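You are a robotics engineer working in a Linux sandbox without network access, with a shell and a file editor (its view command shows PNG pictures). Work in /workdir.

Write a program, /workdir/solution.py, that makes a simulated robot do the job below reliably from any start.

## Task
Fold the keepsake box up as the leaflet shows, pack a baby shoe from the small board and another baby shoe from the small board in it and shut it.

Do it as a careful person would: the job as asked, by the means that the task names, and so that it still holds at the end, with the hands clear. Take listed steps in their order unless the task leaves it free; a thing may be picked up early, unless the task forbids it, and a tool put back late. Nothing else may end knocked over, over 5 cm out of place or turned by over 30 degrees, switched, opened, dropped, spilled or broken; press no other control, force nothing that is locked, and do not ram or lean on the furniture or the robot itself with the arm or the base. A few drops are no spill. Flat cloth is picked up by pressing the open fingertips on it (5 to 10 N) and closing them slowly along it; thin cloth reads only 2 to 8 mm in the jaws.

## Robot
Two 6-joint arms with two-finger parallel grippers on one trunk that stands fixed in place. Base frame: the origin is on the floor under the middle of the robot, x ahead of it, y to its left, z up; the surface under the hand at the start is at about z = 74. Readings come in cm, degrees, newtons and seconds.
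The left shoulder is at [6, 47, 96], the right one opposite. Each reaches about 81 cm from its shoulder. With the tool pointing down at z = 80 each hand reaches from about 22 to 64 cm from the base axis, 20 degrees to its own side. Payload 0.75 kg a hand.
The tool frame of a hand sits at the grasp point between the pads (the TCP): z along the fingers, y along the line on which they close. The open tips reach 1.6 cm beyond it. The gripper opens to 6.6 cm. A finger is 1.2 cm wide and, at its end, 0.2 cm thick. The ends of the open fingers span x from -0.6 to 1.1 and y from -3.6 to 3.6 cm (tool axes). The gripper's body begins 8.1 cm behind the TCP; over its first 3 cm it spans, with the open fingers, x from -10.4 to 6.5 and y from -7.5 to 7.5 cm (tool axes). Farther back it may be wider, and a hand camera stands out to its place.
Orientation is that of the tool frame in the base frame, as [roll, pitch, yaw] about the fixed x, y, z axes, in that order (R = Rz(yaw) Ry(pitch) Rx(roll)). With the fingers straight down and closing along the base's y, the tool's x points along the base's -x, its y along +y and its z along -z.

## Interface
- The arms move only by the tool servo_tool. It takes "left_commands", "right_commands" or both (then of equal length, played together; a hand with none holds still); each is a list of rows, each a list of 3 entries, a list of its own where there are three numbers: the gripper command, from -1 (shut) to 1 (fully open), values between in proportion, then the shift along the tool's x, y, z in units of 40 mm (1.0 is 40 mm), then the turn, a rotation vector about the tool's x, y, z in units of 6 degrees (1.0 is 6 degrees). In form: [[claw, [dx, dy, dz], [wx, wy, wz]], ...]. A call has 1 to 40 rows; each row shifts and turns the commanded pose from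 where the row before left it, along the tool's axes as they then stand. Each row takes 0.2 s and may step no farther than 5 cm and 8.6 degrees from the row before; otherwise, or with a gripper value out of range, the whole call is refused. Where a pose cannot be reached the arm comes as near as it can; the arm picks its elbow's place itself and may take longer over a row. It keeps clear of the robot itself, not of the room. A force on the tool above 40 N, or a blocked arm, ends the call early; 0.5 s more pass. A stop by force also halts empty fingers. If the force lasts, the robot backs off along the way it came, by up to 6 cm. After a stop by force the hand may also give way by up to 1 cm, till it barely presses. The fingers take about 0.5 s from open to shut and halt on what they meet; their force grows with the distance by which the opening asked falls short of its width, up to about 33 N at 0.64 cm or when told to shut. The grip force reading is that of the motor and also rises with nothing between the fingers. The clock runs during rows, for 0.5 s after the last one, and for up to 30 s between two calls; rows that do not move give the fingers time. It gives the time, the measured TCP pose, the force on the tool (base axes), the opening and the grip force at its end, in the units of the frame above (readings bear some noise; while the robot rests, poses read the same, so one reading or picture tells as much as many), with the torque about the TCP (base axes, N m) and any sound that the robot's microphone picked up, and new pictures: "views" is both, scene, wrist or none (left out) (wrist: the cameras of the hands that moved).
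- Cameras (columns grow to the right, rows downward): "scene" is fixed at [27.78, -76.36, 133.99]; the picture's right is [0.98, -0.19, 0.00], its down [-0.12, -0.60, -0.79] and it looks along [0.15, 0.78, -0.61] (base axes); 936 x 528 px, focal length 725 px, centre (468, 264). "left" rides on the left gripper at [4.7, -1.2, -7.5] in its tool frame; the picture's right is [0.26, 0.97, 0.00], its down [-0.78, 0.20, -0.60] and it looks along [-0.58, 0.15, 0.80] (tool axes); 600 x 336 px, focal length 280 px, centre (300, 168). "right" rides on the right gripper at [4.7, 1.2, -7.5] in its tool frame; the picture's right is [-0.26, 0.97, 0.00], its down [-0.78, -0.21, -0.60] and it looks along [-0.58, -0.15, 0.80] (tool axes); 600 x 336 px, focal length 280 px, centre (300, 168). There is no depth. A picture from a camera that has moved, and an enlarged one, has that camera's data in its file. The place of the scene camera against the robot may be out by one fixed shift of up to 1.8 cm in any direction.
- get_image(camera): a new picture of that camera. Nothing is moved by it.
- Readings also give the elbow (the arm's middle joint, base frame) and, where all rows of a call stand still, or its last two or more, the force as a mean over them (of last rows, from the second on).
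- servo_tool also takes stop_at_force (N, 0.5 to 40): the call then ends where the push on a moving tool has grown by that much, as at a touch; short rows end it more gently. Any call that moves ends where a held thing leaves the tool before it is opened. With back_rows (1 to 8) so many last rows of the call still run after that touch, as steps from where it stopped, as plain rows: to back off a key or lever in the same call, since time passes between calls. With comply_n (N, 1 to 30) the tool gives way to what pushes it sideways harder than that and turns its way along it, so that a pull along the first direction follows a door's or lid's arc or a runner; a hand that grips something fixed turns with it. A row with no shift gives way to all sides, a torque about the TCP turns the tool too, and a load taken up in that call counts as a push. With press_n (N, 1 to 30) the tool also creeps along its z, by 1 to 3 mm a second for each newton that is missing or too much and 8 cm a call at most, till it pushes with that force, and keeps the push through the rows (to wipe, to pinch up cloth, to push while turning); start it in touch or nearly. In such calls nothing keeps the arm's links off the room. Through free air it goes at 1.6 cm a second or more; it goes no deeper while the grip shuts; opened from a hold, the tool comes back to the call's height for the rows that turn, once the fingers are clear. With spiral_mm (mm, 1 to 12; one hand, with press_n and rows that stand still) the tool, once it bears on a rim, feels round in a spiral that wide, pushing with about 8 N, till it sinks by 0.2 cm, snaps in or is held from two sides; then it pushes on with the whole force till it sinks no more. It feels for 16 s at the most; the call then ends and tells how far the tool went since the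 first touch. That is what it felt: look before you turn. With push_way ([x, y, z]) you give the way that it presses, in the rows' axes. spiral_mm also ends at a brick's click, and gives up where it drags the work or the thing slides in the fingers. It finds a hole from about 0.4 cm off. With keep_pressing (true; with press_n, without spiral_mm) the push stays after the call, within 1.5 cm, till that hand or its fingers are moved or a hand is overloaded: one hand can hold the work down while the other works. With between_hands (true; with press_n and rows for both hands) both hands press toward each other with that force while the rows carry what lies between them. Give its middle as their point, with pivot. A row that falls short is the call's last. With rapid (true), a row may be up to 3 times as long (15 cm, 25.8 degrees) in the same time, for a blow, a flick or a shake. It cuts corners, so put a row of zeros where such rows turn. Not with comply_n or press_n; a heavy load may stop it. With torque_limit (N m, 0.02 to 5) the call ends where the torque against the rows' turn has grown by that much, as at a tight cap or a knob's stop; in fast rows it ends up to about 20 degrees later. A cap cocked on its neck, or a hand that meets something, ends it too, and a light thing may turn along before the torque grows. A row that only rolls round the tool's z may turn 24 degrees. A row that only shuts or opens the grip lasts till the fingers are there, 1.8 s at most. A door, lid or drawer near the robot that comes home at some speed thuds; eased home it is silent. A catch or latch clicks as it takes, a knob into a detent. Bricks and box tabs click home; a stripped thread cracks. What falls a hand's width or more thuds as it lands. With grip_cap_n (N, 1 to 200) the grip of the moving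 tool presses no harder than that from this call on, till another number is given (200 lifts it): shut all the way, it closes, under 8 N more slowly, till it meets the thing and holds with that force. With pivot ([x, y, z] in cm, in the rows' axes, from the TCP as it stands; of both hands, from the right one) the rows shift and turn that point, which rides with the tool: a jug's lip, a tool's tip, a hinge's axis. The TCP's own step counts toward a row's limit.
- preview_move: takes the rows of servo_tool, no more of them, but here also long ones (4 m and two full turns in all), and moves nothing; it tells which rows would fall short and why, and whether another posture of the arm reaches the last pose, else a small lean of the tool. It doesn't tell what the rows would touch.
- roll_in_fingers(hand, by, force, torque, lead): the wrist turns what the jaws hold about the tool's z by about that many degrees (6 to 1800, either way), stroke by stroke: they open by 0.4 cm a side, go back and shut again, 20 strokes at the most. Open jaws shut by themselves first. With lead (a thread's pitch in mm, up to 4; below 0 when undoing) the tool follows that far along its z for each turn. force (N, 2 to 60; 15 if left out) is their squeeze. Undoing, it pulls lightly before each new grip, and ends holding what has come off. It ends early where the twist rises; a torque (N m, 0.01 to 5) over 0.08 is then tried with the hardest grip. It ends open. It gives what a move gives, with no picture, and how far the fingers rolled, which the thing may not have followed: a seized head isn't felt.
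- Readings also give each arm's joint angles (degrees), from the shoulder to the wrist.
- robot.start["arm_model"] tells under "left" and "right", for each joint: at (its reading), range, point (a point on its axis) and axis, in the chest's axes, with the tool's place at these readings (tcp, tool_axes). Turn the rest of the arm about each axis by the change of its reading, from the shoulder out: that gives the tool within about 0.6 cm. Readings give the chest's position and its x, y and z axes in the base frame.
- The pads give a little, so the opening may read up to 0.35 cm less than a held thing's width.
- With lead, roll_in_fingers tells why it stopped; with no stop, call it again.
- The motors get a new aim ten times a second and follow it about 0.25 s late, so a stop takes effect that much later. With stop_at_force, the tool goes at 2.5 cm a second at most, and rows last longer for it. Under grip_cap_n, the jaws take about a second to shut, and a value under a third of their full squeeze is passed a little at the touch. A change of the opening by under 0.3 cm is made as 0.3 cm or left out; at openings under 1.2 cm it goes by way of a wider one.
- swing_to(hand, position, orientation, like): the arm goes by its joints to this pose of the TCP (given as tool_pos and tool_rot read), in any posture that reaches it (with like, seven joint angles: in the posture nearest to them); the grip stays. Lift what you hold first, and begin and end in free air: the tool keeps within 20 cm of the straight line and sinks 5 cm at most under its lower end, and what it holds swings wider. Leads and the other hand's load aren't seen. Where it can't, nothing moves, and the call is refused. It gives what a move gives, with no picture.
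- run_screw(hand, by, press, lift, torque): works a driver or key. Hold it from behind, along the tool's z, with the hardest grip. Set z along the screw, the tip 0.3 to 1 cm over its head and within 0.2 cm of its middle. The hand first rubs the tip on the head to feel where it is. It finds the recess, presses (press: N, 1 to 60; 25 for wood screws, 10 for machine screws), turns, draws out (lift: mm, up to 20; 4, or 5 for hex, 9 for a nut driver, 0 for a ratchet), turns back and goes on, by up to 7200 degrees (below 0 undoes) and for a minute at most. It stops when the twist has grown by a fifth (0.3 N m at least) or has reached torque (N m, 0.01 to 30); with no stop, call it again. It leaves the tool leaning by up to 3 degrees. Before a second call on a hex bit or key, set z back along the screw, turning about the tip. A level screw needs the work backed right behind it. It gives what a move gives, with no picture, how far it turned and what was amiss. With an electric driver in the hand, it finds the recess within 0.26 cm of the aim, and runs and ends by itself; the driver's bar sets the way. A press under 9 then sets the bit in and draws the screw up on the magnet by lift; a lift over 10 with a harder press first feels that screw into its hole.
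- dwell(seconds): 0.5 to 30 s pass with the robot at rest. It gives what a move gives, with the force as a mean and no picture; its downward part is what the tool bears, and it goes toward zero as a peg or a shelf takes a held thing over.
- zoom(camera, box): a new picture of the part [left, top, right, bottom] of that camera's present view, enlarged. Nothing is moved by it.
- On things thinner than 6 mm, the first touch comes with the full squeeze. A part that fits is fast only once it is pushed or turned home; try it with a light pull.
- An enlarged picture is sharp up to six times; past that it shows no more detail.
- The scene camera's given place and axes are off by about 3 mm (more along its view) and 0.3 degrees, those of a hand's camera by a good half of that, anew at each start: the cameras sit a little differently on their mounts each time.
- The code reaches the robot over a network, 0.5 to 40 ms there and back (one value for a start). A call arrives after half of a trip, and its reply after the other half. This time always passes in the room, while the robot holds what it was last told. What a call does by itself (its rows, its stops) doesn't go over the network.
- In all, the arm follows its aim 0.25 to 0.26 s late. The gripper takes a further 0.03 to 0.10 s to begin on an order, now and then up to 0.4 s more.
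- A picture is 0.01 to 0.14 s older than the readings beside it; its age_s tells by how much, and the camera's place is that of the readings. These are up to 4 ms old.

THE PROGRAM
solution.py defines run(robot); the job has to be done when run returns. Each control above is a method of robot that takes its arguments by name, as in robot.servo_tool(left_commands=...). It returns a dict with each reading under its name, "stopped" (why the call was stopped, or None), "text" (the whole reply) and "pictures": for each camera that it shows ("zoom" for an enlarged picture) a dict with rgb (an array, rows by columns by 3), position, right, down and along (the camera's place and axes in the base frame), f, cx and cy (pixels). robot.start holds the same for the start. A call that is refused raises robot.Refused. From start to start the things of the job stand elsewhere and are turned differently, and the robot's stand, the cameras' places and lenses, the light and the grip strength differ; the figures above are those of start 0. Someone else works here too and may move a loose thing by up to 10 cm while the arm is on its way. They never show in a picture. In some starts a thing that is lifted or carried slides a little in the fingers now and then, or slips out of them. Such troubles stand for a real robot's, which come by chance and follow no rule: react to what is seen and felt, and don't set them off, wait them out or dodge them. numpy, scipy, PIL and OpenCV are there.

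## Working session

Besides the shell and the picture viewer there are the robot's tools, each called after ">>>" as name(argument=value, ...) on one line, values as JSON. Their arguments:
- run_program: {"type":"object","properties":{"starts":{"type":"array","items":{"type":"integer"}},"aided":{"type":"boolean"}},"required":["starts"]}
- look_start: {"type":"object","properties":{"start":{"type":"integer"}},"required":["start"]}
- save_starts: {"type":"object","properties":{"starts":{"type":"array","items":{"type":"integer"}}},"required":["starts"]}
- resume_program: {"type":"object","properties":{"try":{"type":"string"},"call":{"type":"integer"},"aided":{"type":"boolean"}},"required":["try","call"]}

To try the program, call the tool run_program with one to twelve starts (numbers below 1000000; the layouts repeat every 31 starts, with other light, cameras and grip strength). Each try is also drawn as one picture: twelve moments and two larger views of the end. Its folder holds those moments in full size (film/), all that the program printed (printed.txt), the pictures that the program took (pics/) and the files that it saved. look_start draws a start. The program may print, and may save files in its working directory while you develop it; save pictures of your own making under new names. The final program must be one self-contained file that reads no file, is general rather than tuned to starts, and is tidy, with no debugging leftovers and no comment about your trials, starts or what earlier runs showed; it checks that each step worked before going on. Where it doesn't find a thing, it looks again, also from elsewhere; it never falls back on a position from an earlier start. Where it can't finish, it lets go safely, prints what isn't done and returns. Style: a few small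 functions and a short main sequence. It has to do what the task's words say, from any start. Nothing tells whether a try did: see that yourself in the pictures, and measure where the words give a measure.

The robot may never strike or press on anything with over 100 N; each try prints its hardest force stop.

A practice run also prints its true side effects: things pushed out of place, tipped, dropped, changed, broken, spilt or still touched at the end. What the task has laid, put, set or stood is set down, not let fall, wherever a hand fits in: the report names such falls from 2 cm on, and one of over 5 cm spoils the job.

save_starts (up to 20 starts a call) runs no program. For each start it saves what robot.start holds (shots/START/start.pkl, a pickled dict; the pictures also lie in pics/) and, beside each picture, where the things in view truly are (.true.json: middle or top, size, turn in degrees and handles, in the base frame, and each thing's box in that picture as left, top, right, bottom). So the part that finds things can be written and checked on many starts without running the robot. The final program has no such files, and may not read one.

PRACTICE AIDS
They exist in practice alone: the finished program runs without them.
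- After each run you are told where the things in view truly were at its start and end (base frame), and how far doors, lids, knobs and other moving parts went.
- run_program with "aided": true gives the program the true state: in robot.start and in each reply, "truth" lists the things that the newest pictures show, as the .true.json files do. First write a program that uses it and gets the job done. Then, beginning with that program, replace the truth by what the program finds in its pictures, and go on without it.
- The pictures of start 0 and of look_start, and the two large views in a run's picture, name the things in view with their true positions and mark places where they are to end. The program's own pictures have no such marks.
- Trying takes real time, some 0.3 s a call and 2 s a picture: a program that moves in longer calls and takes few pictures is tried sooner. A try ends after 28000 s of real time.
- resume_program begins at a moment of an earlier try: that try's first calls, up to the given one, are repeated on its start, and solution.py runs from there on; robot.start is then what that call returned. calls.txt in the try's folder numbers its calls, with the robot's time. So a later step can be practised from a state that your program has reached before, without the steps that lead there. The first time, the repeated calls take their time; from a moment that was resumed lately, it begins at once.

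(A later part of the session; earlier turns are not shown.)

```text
truly, at the start (base frame, cm): keepsake box middle [32.7, 0.9, 74.1], turned 171.0 degrees; baby shoe middle [38.1, 32.6, 76.2], turned 80.0 degrees; keepsake box inside top [32.7, 0.7, 74.3], turned 171.0 degrees; baby shoe middle [51.7, 29.5, 76.2], turned 75.0 degrees; keepsake box back wall middle [31.1, -9.9, 74.1], turned to -0.0 degrees (shut 90.0, open 0.0); keepsake box left side middle [43.5, -0.7, 74.1], turned to -0.0 degrees (shut 90.0, open 0.0); keepsake box left back ear middle [41.9, -11.4, 74.1], turned to 0.0 degrees (shut 90.0, open 0.0); keepsake box right side middle [21.9, 2.5, 74.1], turned to -0.0 degrees (shut 90.0, open 0.0); keepsake box front wall middle [34.4, 11.7, 74.1], turned to -0.0 degrees (shut 90.0, open 0.0); keepsake box right back ear middle [20.4, -8.1, 74.1], turned to 0.0 degrees (shut 90.0, open 0.0); keepsake box left front ear middle [45.1, 9.9, 74.1], turned to -0.0 degrees (shut 90.0, open 0.0); keepsake box wall top middle [34.8, 14.8, 74.1], turned to -0.0 degrees (shut 90.0, open 0.0); keepsake box lid middle [29.6, -20.2, 74.1], turned to 0.0 degrees (shut 90.0, open 0.0); small board middle [44.9, 31.0, 74.2], turned 77.0 degrees; keepsake box left lid wing middle [39.2, -22.0, 74.1], turned to 0.0 degrees (shut 90.0, open 0.0); keepsake box right front ear middle [23.5, 13.2, 74.1], turned to -0.0 degrees (shut 90.0, open 0.0)
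truly, at the end (base frame, cm): keepsake box wall top middle [34.8, 3.0, 79.7], turned to 82.6 degrees (shut 90.0, open 0.0); keepsake box front wall middle [34.8, 3.3, 76.9], turned to 89.5 degrees (shut 90.0, open 0.0); keepsake box inner wall middle [34.8, 2.6, 77.0], turned to 96.6 degrees (shut 90.0, open 0.0); keepsake box lid flap middle [34.8, 2.2, 76.8], turned to 85.8 degrees (shut 90.0, open 0.0); small board middle [44.9, 31.2, 74.2], turned 77.0 degrees; keepsake box lid middle [34.7, -5.6, 79.4], turned to 94.0 degrees (shut 90.0, open 0.0); red network plug middle [36.3, -59.6, 75.8], turned 0.0 degrees; keepsake box right side middle [26.6, -4.7, 76.9], turned to 90.0 degrees (shut 90.0, open 0.0); keepsake box right lid wing middle [27.1, -5.2, 77.3], turned to 92.3 degrees (shut 90.0, open 0.0); keepsake box back wall middle [34.6, -13.1, 76.9], turned to 87.9 degrees (shut 90.0, open 0.0); keepsake box left side middle [42.9, -5.0, 76.9], turned to 89.6 degrees (shut 90.0, open 0.0); black power plug middle [31.5, -64.3, 75.8], turned 0.0 degrees; keepsake box leaflet middle [67.3, 0.4, 87.3], turned -92.0 degrees
truly, parts that move: keepsake box back wall turns from 90 (shut) to 0 (open) degrees: -0 at the start, -1 to 90.5 on the way, 87.9 at the end; keepsake box left side turns from 90 (shut) to 0 (open) degrees: -0 at the start, -0 to 156.1 on the way, 89.6 at the end; keepsake box left back ear turns from 90 (shut) to 0 (open) degrees: 0 at the start, -63.4 to 153.2 on the way, 89.5 at the end; keepsake box right side turns from 90 (shut) to 0 (open) degrees: -0 at the start, -0 to 149.9 on the way, 90 at the end; keepsake box front wall turns from 90 (shut) to 0 (open) degrees: -0 at the start, -3 to 90.5 on the way, 89.5 at the end; keepsake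 box right back ear turns from 90 (shut) to 0 (open) degrees: 0 at the start, -41.2 to 154 on the way, 89.5 at the end; keepsake box left front ear turns from 90 (shut) to 0 (open) degrees: -0 at the start, -63.4 to 152.3 on the way, 89.6 at the end; keepsake box wall top turns from 90 (shut) to 0 (open) degrees: -0 at the start, -0 to 98.3 on the way, 82.6 at the end

start 25: the program ran to its end; ended at 1515 s after 841 calls; force stops 0; side effects: none; picture: runs/078_start25/film.png
truly, at the start (base frame, cm): keepsake box middle [39.9, -0.4, 74.1], turned -167.0 degrees; baby shoe middle [35.8, 27.2, 76.2], turned -110.0 degrees; keepsake box inside top [39.9, -0.5, 74.3], turned -167.0 degrees; baby shoe middle [49.1, 22.9, 76.2], turned -105.0 degrees; small board middle [42.4, 25.1, 74.2], turned -108.0 degrees; keepsake box right back ear middle [31.6, -13.3, 74.1], turned to 0.0 degrees (shut 90.0, open 0.0); keepsake box back wall middle [42.3, -11.0, 74.1], turned to -0.0 degrees (shut 90.0, open 0.0); keepsake box right side middle [29.2, -2.8, 74.1], turned to -0.0 degrees (shut 90.0, open 0.0); keepsake box inner wall middle [36.1, 16.3, 74.1], turned to -0.0 degrees (shut 90.0, open 0.0); keepsake box wall top middle [36.7, 13.3, 74.1], turned to -0.0 degrees (shut 90.0, open 0.0); keepsake box right lid wing middle [35.1, -23.7, 74.1], turned to 0.0 degrees (shut 90.0, open 0.0); keepsake box left front ear middle [48.1, 12.5, 74.1], turned to -0.0 degrees (shut 90.0, open 0.0); keepsake box lid middle [44.6, -21.2, 74.1], turned to 0.0 degrees (shut 90.0, open 0.0); keepsake box front wall middle [37.4, 10.3, 74.1], turned to -0.0 degrees (shut 90.0, open 0.0); keepsake box left back ear middle [52.9, -8.4, 74.1], turned to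 0.0 degrees (shut 90.0, open 0.0); keepsake box right front ear middle [26.8, 7.7, 74.1], turned to -0.0 degrees (shut 90.0, open 0.0)
truly, at the end (base frame, cm): keepsake box wall top middle [35.6, 2.9, 79.7], turned to 82.3 degrees (shut 90.0, open 0.0); keepsake box front wall middle [35.6, 3.2, 76.9], turned to 89.5 degrees (shut 90.0, open 0.0); small board middle [42.3, 24.9, 74.2], turned -108.0 degrees; keepsake box inner wall middle [35.6, 2.5, 77.0], turned to 96.9 degrees (shut 90.0, open 0.0); keepsake box lid middle [35.7, -5.7, 79.4], turned to 94.0 degrees (shut 90.0, open 0.0); keepsake box right side middle [27.5, -5.0, 76.9], turned to 89.6 degrees (shut 90.0, open 0.0); keepsake box right lid wing middle [28.0, -5.5, 77.3], turned to 90.6 degrees (shut 90.0, open 0.0); keepsake box back wall middle [35.7, -13.2, 76.9], turned to 87.8 degrees (shut 90.0, open 0.0); keepsake box left side middle [43.8, -4.9, 76.9], turned to 90.1 degrees (shut 90.0, open 0.0); red network plug middle [41.3, -64.6, 75.8], turned 0.0 degrees; black power plug middle [36.5, -69.3, 75.8], turned 0.0 degrees
truly, parts that move: keepsake box right back ear turns from 90 (shut) to 0 (open) degrees: 0 at the start, -46.7 to 154.2 on the way, 89.5 at the end; keepsake box back wall turns from 90 (shut) to 0 (open) degrees: -0 at the start, -0.9 to 90.5 on the way, 87.8 at the end; keepsake box right side turns from 90 (shut) to 0 (open) degrees: -0 at the start, -0 to 151.2 on the way, 89.6 at the end; keepsake box inner wall turns from 90 (shut) to 0 (open) degrees: -0 at the start, -0 to 109.5 on the way, 96.9 at the end; keepsake box wall top turns from 90 (shut) to 0 (open) degrees: -0 at the start, -0 to 98.1 on the way, 82.3 at the end; keepsake box right lid wing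 turns from 90 (shut) to 0 (open) degrees: 0 at the start, 0 to 159.4 on the way, 90.6 at the end; keepsake box left front ear turns from 90 (shut) to 0 (open) degrees: -0 at the start, -63.9 to 152.1 on the way, 89.6 at the end; keepsake box lid turns from 90 (shut) to 0 (open) degrees: 0 at the start, -0.2 to 94 on the way, 94 at the end

start 26: the program ran to its end; ended at 1563 s after 862 calls; force stops 0; side effects: none; picture: runs/078_start26/film.png
truly, at the start (base frame, cm): keepsake box middle [39.1, 2.7, 74.1], turned 156.0 degrees; baby shoe middle [48.8, 29.4, 76.2], turned -80.0 degrees; keepsake box inside top [39.1, 2.5, 74.3], turned 156.0 degrees; baby shoe middle [34.9, 27.8, 76.2], turned -85.0 degrees; keepsake box right back ear middle [24.8, -2.8, 74.1], turned to 0.0 degrees (shut 90.0, open 0.0); keepsake box back wall middle [34.8, -7.3, 74.1], turned to -0.0 degrees (shut 90.0, open 0.0); keepsake box right lid wing middle [21.5, -13.2, 74.1], turned to 0.0 degrees (shut 90.0, open 0.0); keepsake box lid middle [30.6, -16.9, 74.1], turned to 0.0 degrees (shut 90.0, open 0.0); keepsake box right side middle [29.1, 7.0, 74.1], turned to -0.0 degrees (shut 90.0, open 0.0); keepsake box left back ear middle [44.8, -11.6, 74.1], turned to 0.0 degrees (shut 90.0, open 0.0); keepsake box left lid wing middle [39.5, -21.1, 74.1], turned to 0.0 degrees (shut 90.0, open 0.0); small board middle [41.8, 28.7, 74.2], turned -83.0 degrees; keepsake box lid flap middle [26.6, -26.0, 74.1], turned to 0.0 degrees (shut 90.0, open 0.0); keepsake box left side middle [49.1, -1.7, 74.1], turned to -0.0 degrees (shut 90.0, open 0.0); keepsake box right front ear middle [33.5, 16.9, 74.1], turned to -0.0 degrees (shut 90.0, open 0.0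); keepsake box front wall middle [43.5, 12.7, 74.1], turned to -0.0 degrees (shut 90.0, open 0.0)
truly, at the end (base frame, cm): keepsake box wall top middle [35.5, 3.2, 79.7], turned to 81.5 degrees (shut 90.0, open 0.0); keepsake box front wall middle [35.5, 3.5, 76.9], turned to 89.5 degrees (shut 90.0, open 0.0); keepsake box inner wall middle [35.5, 2.8, 77.0], turned to 97.7 degrees (shut 90.0, open 0.0); small board middle [41.8, 28.5, 74.2], turned -83.0 degrees; keepsake box lid middle [35.5, -5.4, 79.4], turned to 93.9 degrees (shut 90.0, open 0.0); keepsake box right side middle [27.3, -4.7, 76.9], turned to 89.6 degrees (shut 90.0, open 0.0); keepsake box right lid wing middle [27.8, -5.1, 77.3], turned to 90.3 degrees (shut 90.0, open 0.0); keepsake box back wall middle [35.5, -12.9, 76.9], turned to 87.9 degrees (shut 90.0, open 0.0); keepsake box left side middle [43.6, -4.7, 76.9], turned to 90.1 degrees (shut 90.0, open 0.0); keepsake box leaflet middle [72.0, 6.8, 87.3], turned -82.0 degrees
truly, parts that move: keepsake box right back ear turns from 90 (shut) to 0 (open) degrees: 0 at the start, -47.2 to 154.1 on the way, 89.5 at the end; keepsake box back wall turns from 90 (shut) to 0 (open) degrees: -0 at the start, -1.5 to 90.5 on the way, 87.9 at the end; keepsake box right lid wing turns from 90 (shut) to 0 (open) degrees: 0 at the start, 0 to 161.3 on the way, 90.3 at the end; keepsake box lid turns from 90 (shut) to 0 (open) degrees: 0 at the start, -0.5 to 93.9 on the way, 93.9 at the end; keepsake box right side turns from 90 (shut) to 0 (open) degrees: -0 at the start, -0 to 151.2 on the way, 89.6 at the end; keepsake box left back ear turns from 90 (shut) to 0 (open) degrees: 0 at the start, -65 to 153 on the way, 89.5 at the end;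 keepsake box left lid wing turns from 90 (shut) to 0 (open) degrees: 0 at the start, 0 to 170.9 on the way, 99.8 at the end; keepsake box lid flap turns from 90 (shut) to 0 (open) degrees: 0 at the start, 0 to 109.7 on the way, 85.9 at the end

start 27: the program ran to its end; ended at 1503 s after 834 calls; force stops 0; side effects: none; picture: runs/078_start27/film.png
truly, at the start (base frame, cm): keepsake box middle [48.9, -2.9, 74.1], turned 177.0 degrees; baby shoe middle [36.6, 26.8, 76.2], turned 95.0 degrees; keepsake box inside top [48.9, -3.1, 74.3], turned 177.0 degrees; baby shoe middle [50.6, 27.2, 76.2], turned 90.0 degrees; small board middle [43.6, 26.9, 74.2], turned 92.0 degrees; keepsake box right side middle [38.0, -2.4, 74.1], turned to -0.0 degrees (shut 90.0, open 0.0); keepsake box right back ear middle [37.5, -13.1, 74.1], turned to 0.0 degrees (shut 90.0, open 0.0); keepsake box right front ear middle [38.6, 8.4, 74.1], turned to -0.0 degrees (shut 90.0, open 0.0); keepsake box inner wall middle [49.8, 14.1, 74.1], turned to -0.0 degrees (shut 90.0, open 0.0); keepsake box wall top middle [49.6, 11.1, 74.1], turned to -0.0 degrees (shut 90.0, open 0.0); keepsake box front wall middle [49.5, 8.0, 74.1], turned to -0.0 degrees (shut 90.0, open 0.0); keepsake box right lid wing middle [38.0, -24.0, 74.1], turned to 0.0 degrees (shut 90.0, open 0.0); keepsake box back wall middle [48.3, -13.8, 74.1], turned to -0.0 degrees (shut 90.0, open 0.0); keepsake box lid middle [47.8, -24.2, 74.1], turned to 0.0 degrees (shut 90.0, open 0.0); keepsake box left front ear middle [60.3, 7.3, 74.1], turned to -0.0 degrees (shut 90.0, open 0.0)
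truly, at the end (base frame, cm): keepsake box wall top middle [35.6, 3.2, 79.7], turned to 81.5 degrees (shut 90.0, open 0.0); keepsake box front wall middle [35.6, 3.5, 76.9], turned to 89.6 degrees (shut 90.0, open 0.0); keepsake box inner wall middle [35.6, 2.8, 77.0], turned to 97.6 degrees (shut 90.0, open 0.0); small board middle [43.5, 26.9, 74.2], turned 92.0 degrees; keepsake box lid middle [35.4, -5.3, 79.4], turned to 94.1 degrees (shut 90.0, open 0.0); keepsake box right side middle [27.3, -4.4, 76.9], turned to 90.3 degrees (shut 90.0, open 0.0); keepsake box back wall middle [35.2, -12.9, 76.9], turned to 87.8 degrees (shut 90.0, open 0.0); keepsake box left side middle [43.6, -4.9, 76.9], turned to 89.7 degrees (shut 90.0, open 0.0)
truly, parts that move: keepsake box right side turns from 90 (shut) to 0 (open) degrees: -0 at the start, -0 to 148 on the way, 90.3 at the end; keepsake box right back ear turns from 90 (shut) to 0 (open) degrees: 0 at the start, -31.9 to 153.1 on the way, 89.5 at the end; keepsake box right front ear turns from 90 (shut) to 0 (open) degrees: -0 at the start, -32 to 153.6 on the way, 89.6 at the end; keepsake box inner wall turns from 90 (shut) to 0 (open) degrees: -0 at the start, -0.1 to 109.4 on the way, 97.6 at the end; keepsake box wall top turns from 90 (shut) to 0 (open) degrees: -0 at the start, -0.3 to 98.2 on the way, 81.5 at the end; keepsake box front wall turns from 90 (shut) to 0 (open) degrees: -0 at the start, -3.7 to 90.5 on the way, 89.6 at the end; keepsake box right lid wing turns from 90 (shut) to 0 (open) degrees: 0 at the start, 0 to 159.5 on the way, 92.6 at the end; keepsake box back wall turns from 90 (shut) to 0 (open) degrees: -0 at the start, -1.6 to 90.5 on the way, 87.8 at the end

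start 28: the program ran to its end; ended at 1558 s after 869 calls; force stops 0; side effects: none; picture: runs/078_start28/film.png
truly, at the start (base frame, cm): keepsake box middle [36.3, -10.8, 74.1], turned -168.0 degrees; baby shoe middle [51.0, 27.8, 76.2], turned 100.0 degrees; keepsake box inside top [36.3, -10.9, 74.3], turned -168.0 degrees; baby shoe middle [37.3, 24.7, 76.2], turned 105.0 degrees; small board middle [44.2, 26.2, 74.2], turned 102.0 degrees; keepsake box right front ear middle [23.3, -2.6, 74.1], turned to -0.0 degrees (shut 90.0, open 0.0); keepsake box right side middle [25.6, -13.1, 74.1], turned to -0.0 degrees (shut 90.0, open 0.0); keepsake box front wall middle [33.9, -0.1, 74.1], turned to -0.0 degrees (shut 90.0, open 0.0); keepsake box wall top middle [33.3, 2.9, 74.1], turned to -0.0 degrees (shut 90.0, open 0.0); keepsake box inner wall middle [32.7, 5.9, 74.1], turned to -0.0 degrees (shut 90.0, open 0.0); keepsake box right back ear middle [27.9, -23.6, 74.1], turned to 0.0 degrees (shut 90.0, open 0.0); keepsake box back wall middle [38.6, -21.5, 74.1], turned to -0.0 degrees (shut 90.0, open 0.0); keepsake box left front ear middle [44.6, 2.0, 74.1], turned to -0.0 degrees (shut 90.0, open 0.0); keepsake box left side middle [46.9, -8.5, 74.1], turned to -0.0 degrees (shut 90.0, open 0.0); keepsake box left back ear middle [49.2, -19.0, 74.1], turned to 0.0 degrees (shut 90.0, open 0.0); keepsake box right lid wing middle [31.2, -34.0, 74.1], turned to 0.0 degrees (shut 90.0, open 0.0)
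truly, at the end (base frame, cm): keepsake box wall top middle [34.5, 4.1, 79.7], turned to 82.0 degrees (shut 90.0, open 0.0); keepsake box front wall middle [34.5, 4.4, 76.9], turned to 89.5 degrees (shut 90.0, open 0.0); keepsake box inner wall middle [34.5, 3.7, 77.0], turned to 97.2 degrees (shut 90.0, open 0.0); keepsake box lid flap middle [34.5, 3.3, 76.8], turned to 85.7 degrees (shut 90.0, open 0.0); small board middle [44.4, 26.1, 74.2], turned 102.0 degrees; keepsake box lid middle [34.7, -4.5, 79.4], turned to 94.1 degrees (shut 90.0, open 0.0); keepsake box right side middle [26.5, -3.9, 76.9], turned to 89.7 degrees (shut 90.0, open 0.0); keepsake box right lid wing middle [27.1, -4.4, 77.3], turned to 91.9 degrees (shut 90.0, open 0.0); keepsake box back wall middle [34.9, -12.0, 76.9], turned to 87.8 degrees (shut 90.0, open 0.0); keepsake box left side middle [42.8, -3.5, 76.9], turned to 90.0 degrees (shut 90.0, open 0.0); red network plug middle [36.3, -64.6, 75.8], turned 0.0 degrees; black power plug middle [31.5, -69.3, 75.8], turned 0.0 degrees
truly, parts that move: keepsake box right front ear turns from 90 (shut) to 0 (open) degrees: -0 at the start, -51.7 to 154 on the way, 89.6 at the end; keepsake box right side turns from 90 (shut) to 0 (open) degrees: -0 at the start, -0 to 153.3 on the way, 89.7 at the end; keepsake box front wall turns from 90 (shut) to 0 (open) degrees: -0 at the start, -1.6 to 90.5 on the way, 89.5 at the end; keepsake box wall top turns from 90 (shut) to 0 (open) degrees: -0 at the start, -0.4 to 98.1 on the way, 82 at the end; keepsake box inner wall turns from 90 (shut) to 0 (open) degrees: -0 at the start, -0.2 to 109.2 on the way, 97.2 at the end; keepsake box right back ear turns from 90 (shut) to 0 (open) degrees: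 0 at the start, -51.7 to 153.7 on the way, 89.5 at the end; keepsake box back wall turns from 90 (shut) to 0 (open) degrees: -0 at the start, -0.7 to 90.5 on the way, 87.8 at the end; keepsake box left front ear turns from 90 (shut) to 0 (open) degrees: -0 at the start, -70.9 to 153.5 on the way, 89.6 at the end

start 29: the program ran to its end; ended at 1613 s after 888 calls; force stops 1, the hardest at 51 N; side effects: none; picture: runs/078_start29/film.png
truly, at the start (base frame, cm): keepsake box middle [44.2, -2.0, 74.1], turned 158.0 degrees; baby shoe middle [41.2, 30.7, 76.2], turned -82.0 degrees; keepsake box inside top [44.1, -2.2, 74.3], turned 158.0 degrees; baby shoe middle [55.0, 33.3, 76.2], turned -77.0 degrees; black power plug middle [36.5, -64.3, 75.8], turned 0.0 degrees; red network plug middle [41.3, -59.6, 75.8], turned 0.0 degrees; network board middle [40.8, -86.0, 76.6], turned -90.0 degrees; small board middle [48.1, 32.0, 74.2], turned -80.0 degrees; keepsake box right front ear middle [38.1, 12.0, 74.1], turned to -0.0 degrees (shut 90.0, open 0.0); keepsake box inner wall middle [50.6, 13.8, 74.1], turned to -0.0 degrees (shut 90.0, open 0.0); keepsake box wall top middle [49.4, 11.0, 74.1], turned to -0.0 degrees (shut 90.0, open 0.0); keepsake box front wall middle [48.3, 8.1, 74.1], turned to -0.0 degrees (shut 90.0, open 0.0); keepsake box right side middle [34.1, 2.0, 74.1], turned to -0.0 degrees (shut 90.0, open 0.0); keepsake box lid flap middle [32.6, -31.0, 74.1], turned to 0.0 degrees (shut 90.0, open 0.0); keepsake box left front ear middle [58.3, 3.9, 74.1], turned to -0.0 degrees (shut 90.0, open 0.0); wiring chart middle [73.7, -86.0, 87.3], turned -90.0 degrees
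truly, at the end (base frame, cm): keepsake box wall top middle [34.8, 3.5, 79.6], turned to 90.7 degrees (shut 90.0, open 0.0); keepsake box front wall middle [34.8, 3.8, 76.9], turned to 89.5 degrees (shut 90.0, open 0.0); keepsake box inner wall middle [34.8, 3.1, 76.9], turned to 88.6 degrees (shut 90.0, open 0.0); keepsake box lid middle [34.8, -5.1, 79.3], turned to 94.4 degrees (shut 90.0, open 0.0); keepsake box right side middle [26.6, -4.4, 76.9], turned to 89.7 degrees (shut 90.0, open 0.0); small board middle [48.2, 31.9, 74.2], turned -79.0 degrees; red network plug middle [41.3, -59.6, 75.8], turned 0.0 degrees; keepsake box back wall middle [34.8, -12.6, 76.9], turned to 87.9 degrees (shut 90.0, open 0.0); keepsake box left side middle [43.0, -4.3, 76.9], turned to 89.7 degrees (shut 90.0, open 0.0); black power plug middle [36.5, -64.3, 75.8], turned 0.0 degrees
truly, parts that move: keepsake box right front ear turns from 90 (shut) to 0 (open) degrees: -0 at the start, -51 to 153.9 on the way, 89.6 at the end; keepsake box inner wall turns from 90 (shut) to 0 (open) degrees: -0 at the start, -0.1 to 102.7 on the way, 88.6 at the end; keepsake box wall top turns from 90 (shut) to 0 (open) degrees: -0 at the start, -0 to 98.1 on the way, 90.7 at the end; keepsake box front wall turns from 90 (shut) to 0 (open) degrees: -0 at the start, -3 to 90.5 on the way, 89.5 at the end; keepsake box right side turns from 90 (shut) to 0 (open) degrees: -0 at the start, -0 to 153.2 on the way, 89.7 at the end; keepsake box lid flap turns from 90 (shut) to 0 (open) degrees: 0 at the start, 0 to 109 on the way, 85.4 at the end; keepsake box left front ear turns from 90 (shut) to 0 (open) degrees: -0 at the start, -61.2 to 149.4 on the way, 89.6 at the end; keepsake box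 lid turns from 90 (shut) to 0 (open) degrees: 0 at the start, -0.3 to 94.4 on the way, 94.4 at the end

start 30: the program ran to its end; ended at 1294 s after 744 calls; force stops 1, the hardest at 40 N; side effects: none; picture: runs/078_start30/film.png
truly, at the start (base frame, cm): keepsake box middle [34.2, -1.2, 74.1], turned 143.0 degrees; baby shoe middle [32.8, 28.3, 76.2], turned -93.0 degrees; keepsake box inside top [34.1, -1.4, 74.3], turned 143.0 degrees; baby shoe middle [46.8, 28.1, 76.2], turned -88.0 degrees; small board middle [39.8, 28.3, 74.2], turned -91.0 degrees; keepsake box back wall middle [27.6, -10.0, 74.1], turned to -0.0 degrees (shut 90.0, open 0.0); keepsake box right side middle [25.4, 5.3, 74.1], turned to -0.0 degrees (shut 90.0, open 0.0); keepsake box right back ear middle [19.0, -3.3, 74.1], turned to 0.0 degrees (shut 90.0, open 0.0); keepsake box right front ear middle [31.9, 13.9, 74.1], turned to -0.0 degrees (shut 90.0, open 0.0); keepsake box left side middle [42.9, -7.8, 74.1], turned to -0.0 degrees (shut 90.0, open 0.0); keepsake box front wall middle [40.7, 7.5, 74.1], turned to -0.0 degrees (shut 90.0, open 0.0); keepsake box inner wall middle [44.4, 12.4, 74.1], turned to -0.0 degrees (shut 90.0, open 0.0); keepsake box left back ear middle [36.4, -16.4, 74.1], turned to 0.0 degrees (shut 90.0, open 0.0); keepsake box lid middle [21.4, -18.3, 74.1], turned to -0.0 degrees (shut 90.0, open 0.0); keepsake box wall top middle [42.6, 10.0, 74.1], turned to -0.0 degrees (shut 90.0, open 0.0); keepsake box left front ear middle [49.3, 0.8, 74.1], turned to -0.0 degrees (shut 90.0, open 0.0)
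truly, at the end (base frame, cm): keepsake box wall top middle [35.3, 4.0, 79.7], turned to 81.1 degrees (shut 90.0, open 0.0); keepsake box front wall middle [35.3, 4.3, 76.9], turned to 89.6 degrees (shut 90.0, open 0.0); small board middle [39.8, 28.1, 74.2], turned -91.0 degrees; keepsake box inner wall middle [35.3, 3.6, 77.0], turned to 98.1 degrees (shut 90.0, open 0.0); keepsake box lid middle [35.3, -4.6, 79.3], turned to 94.6 degrees (shut 90.0, open 0.0); keepsake box right side middle [27.2, -3.9, 76.9], turned to 90.3 degrees (shut 90.0, open 0.0); keepsake box right lid wing middle [27.7, -4.4, 77.2], turned to 91.0 degrees (shut 90.0, open 0.0); keepsake box back wall middle [35.4, -12.1, 76.9], turned to 87.9 degrees (shut 90.0, open 0.0); keepsake box left side middle [43.5, -3.8, 76.9], turned to 90.0 degrees (shut 90.0, open 0.0)
truly, parts that move: keepsake box back wall turns from 90 (shut) to 0 (open) degrees: -0 at the start, -1.1 to 90.5 on the way, 87.9 at the end; keepsake box right side turns from 90 (shut) to 0 (open) degrees: -0 at the start, -0 to 154.5 on the way, 90.3 at the end; keepsake box right back ear turns from 90 (shut) to 0 (open) degrees: 0 at the start, -58.3 to 155 on the way, 89.5 at the end; keepsake box right front ear turns from 90 (shut) to 0 (open) degrees: -0 at the start, -58.4 to 154.7 on the way, 89.6 at the end; keepsake box left side turns from 90 (shut) to 0 (open) degrees: -0 at the start, -0 to 155.2 on the way, 90 at the end; keepsake box front wall turns from 90 (shut) to 0 (open) degrees: -0 at the start, -2.4 to 90.5 on the way, 89.6 at the end; keepsake box inner wall turns from 90 (shut) to 0 (open) degrees: -0 at the start, -0 to 108.8 on the way, 98.1 at the end; keepsake box left back ear turns from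 90 (shut) to 0 (open) degrees: 0 at the start, -60.7 to 152 on the way, 89.5 at the end

start 4: the program ran to its end; ended at 1521 s after 856 calls; force stops 0; side effects: none; picture: runs/078_start4/film.png
truly, at the start (base frame, cm): keepsake box middle [44.6, -1.7, 74.1], turned 179.0 degrees; baby shoe middle [49.6, 30.5, 76.2], turned 64.0 degrees; keepsake box inside top [44.6, -1.9, 74.3], turned 179.0 degrees; baby shoe middle [36.8, 36.2, 76.2], turned 69.0 degrees; keepsake box right side middle [33.6, -1.5, 74.1], turned to -0.0 degrees (shut 90.0, open 0.0); keepsake box right back ear middle [33.5, -12.3, 74.1], turned to 0.0 degrees (shut 90.0, open 0.0); keepsake box back wall middle [44.4, -12.6, 74.1], turned to -0.0 degrees (shut 90.0, open 0.0); keepsake box right front ear middle [33.8, 9.2, 74.1], turned to -0.0 degrees (shut 90.0, open 0.0); keepsake box right lid wing middle [34.4, -23.2, 74.1], turned to 0.0 degrees (shut 90.0, open 0.0); keepsake box front wall middle [44.7, 9.2, 74.1], turned to -0.0 degrees (shut 90.0, open 0.0); keepsake box lid middle [44.3, -23.0, 74.1], turned to 0.0 degrees (shut 90.0, open 0.0); small board middle [43.2, 33.3, 74.2], turned 66.0 degrees; keepsake box wall top middle [44.8, 12.3, 74.1], turned to -0.0 degrees (shut 90.0, open 0.0); keepsake box left side middle [55.5, -1.8, 74.1], turned to -0.0 degrees (shut 90.0, open 0.0); keepsake box left back ear middle [55.3, -12.6, 74.1], turned to 0.0 degrees (shut 90.0, open 0.0); keepsake box inner wall middle [44.8, 15.4, 74.1], turned to -0.0 degrees (shut 90.0, open 0.0)
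truly, at the end (base frame, cm): keepsake box wall top middle [35.1, 3.1, 79.7], turned to 81.3 degrees (shut 90.0, open 0.0); keepsake box front wall middle [35.1, 3.4, 76.9], turned to 89.6 degrees (shut 90.0, open 0.0); keepsake box inner wall middle [35.1, 2.7, 77.0], turned to 97.9 degrees (shut 90.0, open 0.0); small board middle [43.1, 33.2, 74.2], turned 66.0 degrees; keepsake box lid middle [35.1, -5.5, 79.4], turned to 94.0 degrees (shut 90.0, open 0.0); keepsake box right side middle [27.0, -4.8, 76.9], turned to 89.6 degrees (shut 90.0, open 0.0); keepsake box right lid wing middle [27.5, -5.3, 77.3], turned to 92.5 degrees (shut 90.0, open 0.0); keepsake box back wall middle [35.2, -13.1, 76.9], turned to 87.8 degrees (shut 90.0, open 0.0); keepsake box left side middle [43.3, -4.7, 76.9], turned to 89.9 degrees (shut 90.0, open 0.0)
truly, parts that move: keepsake box right side turns from 90 (shut) to 0 (open) degrees: -0 at the start, -0 to 149.7 on the way, 89.6 at the end; keepsake box right back ear turns from 90 (shut) to 0 (open) degrees: 0 at the start, -39.8 to 154.1 on the way, 89.5 at the end; keepsake box back wall turns from 90 (shut) to 0 (open) degrees: -0 at the start, -1.1 to 90.5 on the way, 87.8 at the end; keepsake box right front ear turns from 90 (shut) to 0 (open) degrees: -0 at the start, -39.8 to 154.2 on the way, 89.6 at the end; keepsake box right lid wing turns from 90 (shut) to 0 (open) degrees: 0 at the start, 0 to 160.9 on the way, 92.5 at the end; keepsake box front wall turns from 90 (shut) to 0 (open) degrees: -0 at the start, -2.6 to 90.5 on the way, 89.6 at the end; keepsake box lid turns from 90 (shut) to 0 (open) degrees: 0 at the start, -0.1 to 94 on the way, 94 at the end; keepsake box wall top turns from 90 (shut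) to 0 (open) degrees: -0 at the start, -0 to 98.1 on the way, 81.3 at the end

start 2: the program ran to its end; ended at 1425 s after 799 calls; force stops 0; side effects: none; picture: runs/078_start2/film.png
truly, at the start (base frame, cm): keepsake box middle [45.6, -9.7, 74.1], turned -147.0 degrees; baby shoe middle [41.2, 37.3, 76.2], turned 158.0 degrees; keepsake box inside top [45.7, -9.9, 74.3], turned -147.0 degrees; baby shoe middle [36.5, 24.1, 76.2], turned 163.0 degrees; small board middle [38.9, 30.7, 74.2], turned 160.0 degrees; keepsake box right front ear middle [30.6, -6.7, 74.1], turned to -0.0 degrees (shut 90.0, open 0.0); keepsake box right side middle [36.5, -15.7, 74.1], turned to -0.0 degrees (shut 90.0, open 0.0); keepsake box front wall middle [39.7, -0.6, 74.1], turned to -0.0 degrees (shut 90.0, open 0.0); keepsake box wall top middle [38.0, 2.0, 74.1], turned to -0.0 degrees (shut 90.0, open 0.0); keepsake box inner wall middle [36.3, 4.6, 74.1], turned to 0.0 degrees (shut 90.0, open 0.0); keepsake box right back ear middle [42.4, -24.7, 74.1], turned to 0.0 degrees (shut 90.0, open 0.0); keepsake box back wall middle [51.6, -18.9, 74.1], turned to -0.0 degrees (shut 90.0, open 0.0); keepsake box left front ear middle [48.9, 5.2, 74.1], turned to -0.0 degrees (shut 90.0, open 0.0); keepsake box left side middle [54.8, -3.8, 74.1], turned to -0.0 degrees (shut 90.0, open 0.0); keepsake box left back ear middle [60.6, -12.8, 74.1], turned to 0.0 degrees (shut 90.0, open 0.0); keepsake box leaflet middle [76.3, 13.4, 87.3], turned -91.0 degrees
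truly, at the end (base frame, cm): keepsake box wall top middle [35.1, 3.3, 79.7], turned to 81.9 degrees (shut 90.0, open 0.0); keepsake box front wall middle [35.1, 3.6, 76.9], turned to 89.5 degrees (shut 90.0, open 0.0); keepsake box inner wall middle [35.1, 2.9, 77.0], turned to 97.3 degrees (shut 90.0, open 0.0); small board middle [39.0, 31.5, 74.2], turned 161.0 degrees; keepsake box lid middle [35.2, -5.3, 79.4], turned to 94.1 degrees (shut 90.0, open 0.0); keepsake box right side middle [27.0, -4.6, 76.9], turned to 89.7 degrees (shut 90.0, open 0.0); keepsake box right lid wing middle [27.5, -5.1, 77.3], turned to 91.6 degrees (shut 90.0, open 0.0); keepsake box back wall middle [35.2, -12.9, 76.9], turned to 87.8 degrees (shut 90.0, open 0.0); keepsake box left side middle [43.3, -4.6, 76.9], turned to 89.8 degrees (shut 90.0, open 0.0)
truly, parts that move: keepsake box right front ear turns from 90 (shut) to 0 (open) degrees: -0 at the start, -60.1 to 153.7 on the way, 89.6 at the end; keepsake box right side turns from 90 (shut) to 0 (open) degrees: -0 at the start, -0 to 155.7 on the way, 89.7 at the end; keepsake box front wall turns from 90 (shut) to 0 (open) degrees: -0 at the start, -3 to 90.5 on the way, 89.5 at the end; keepsake box wall top turns from 90 (shut) to 0 (open) degrees: -0 at the start, -0.1 to 98.2 on the way, 81.9 at the end; keepsake box inner wall turns from 90 (shut) to 0 (open) degrees: 0 at the start, 0 to 109.3 on the way, 97.3 at the end; keepsake box right back ear turns from 90 (shut) to 0 (open) degrees: 0 at the start, -60.1 to 153.9 on the way, 89.5 at the end; keepsake box back wall turns from 90 (shut) to 0 (open) degrees: -0 at the start, -0.9 to 90.5 on the way, 87.8 at the end; keepsake box left front ear turns from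 90 (shut) to 0 (open) degrees: -0 at the start, -62.2 to 150 on the way, 89.6 at the end
```

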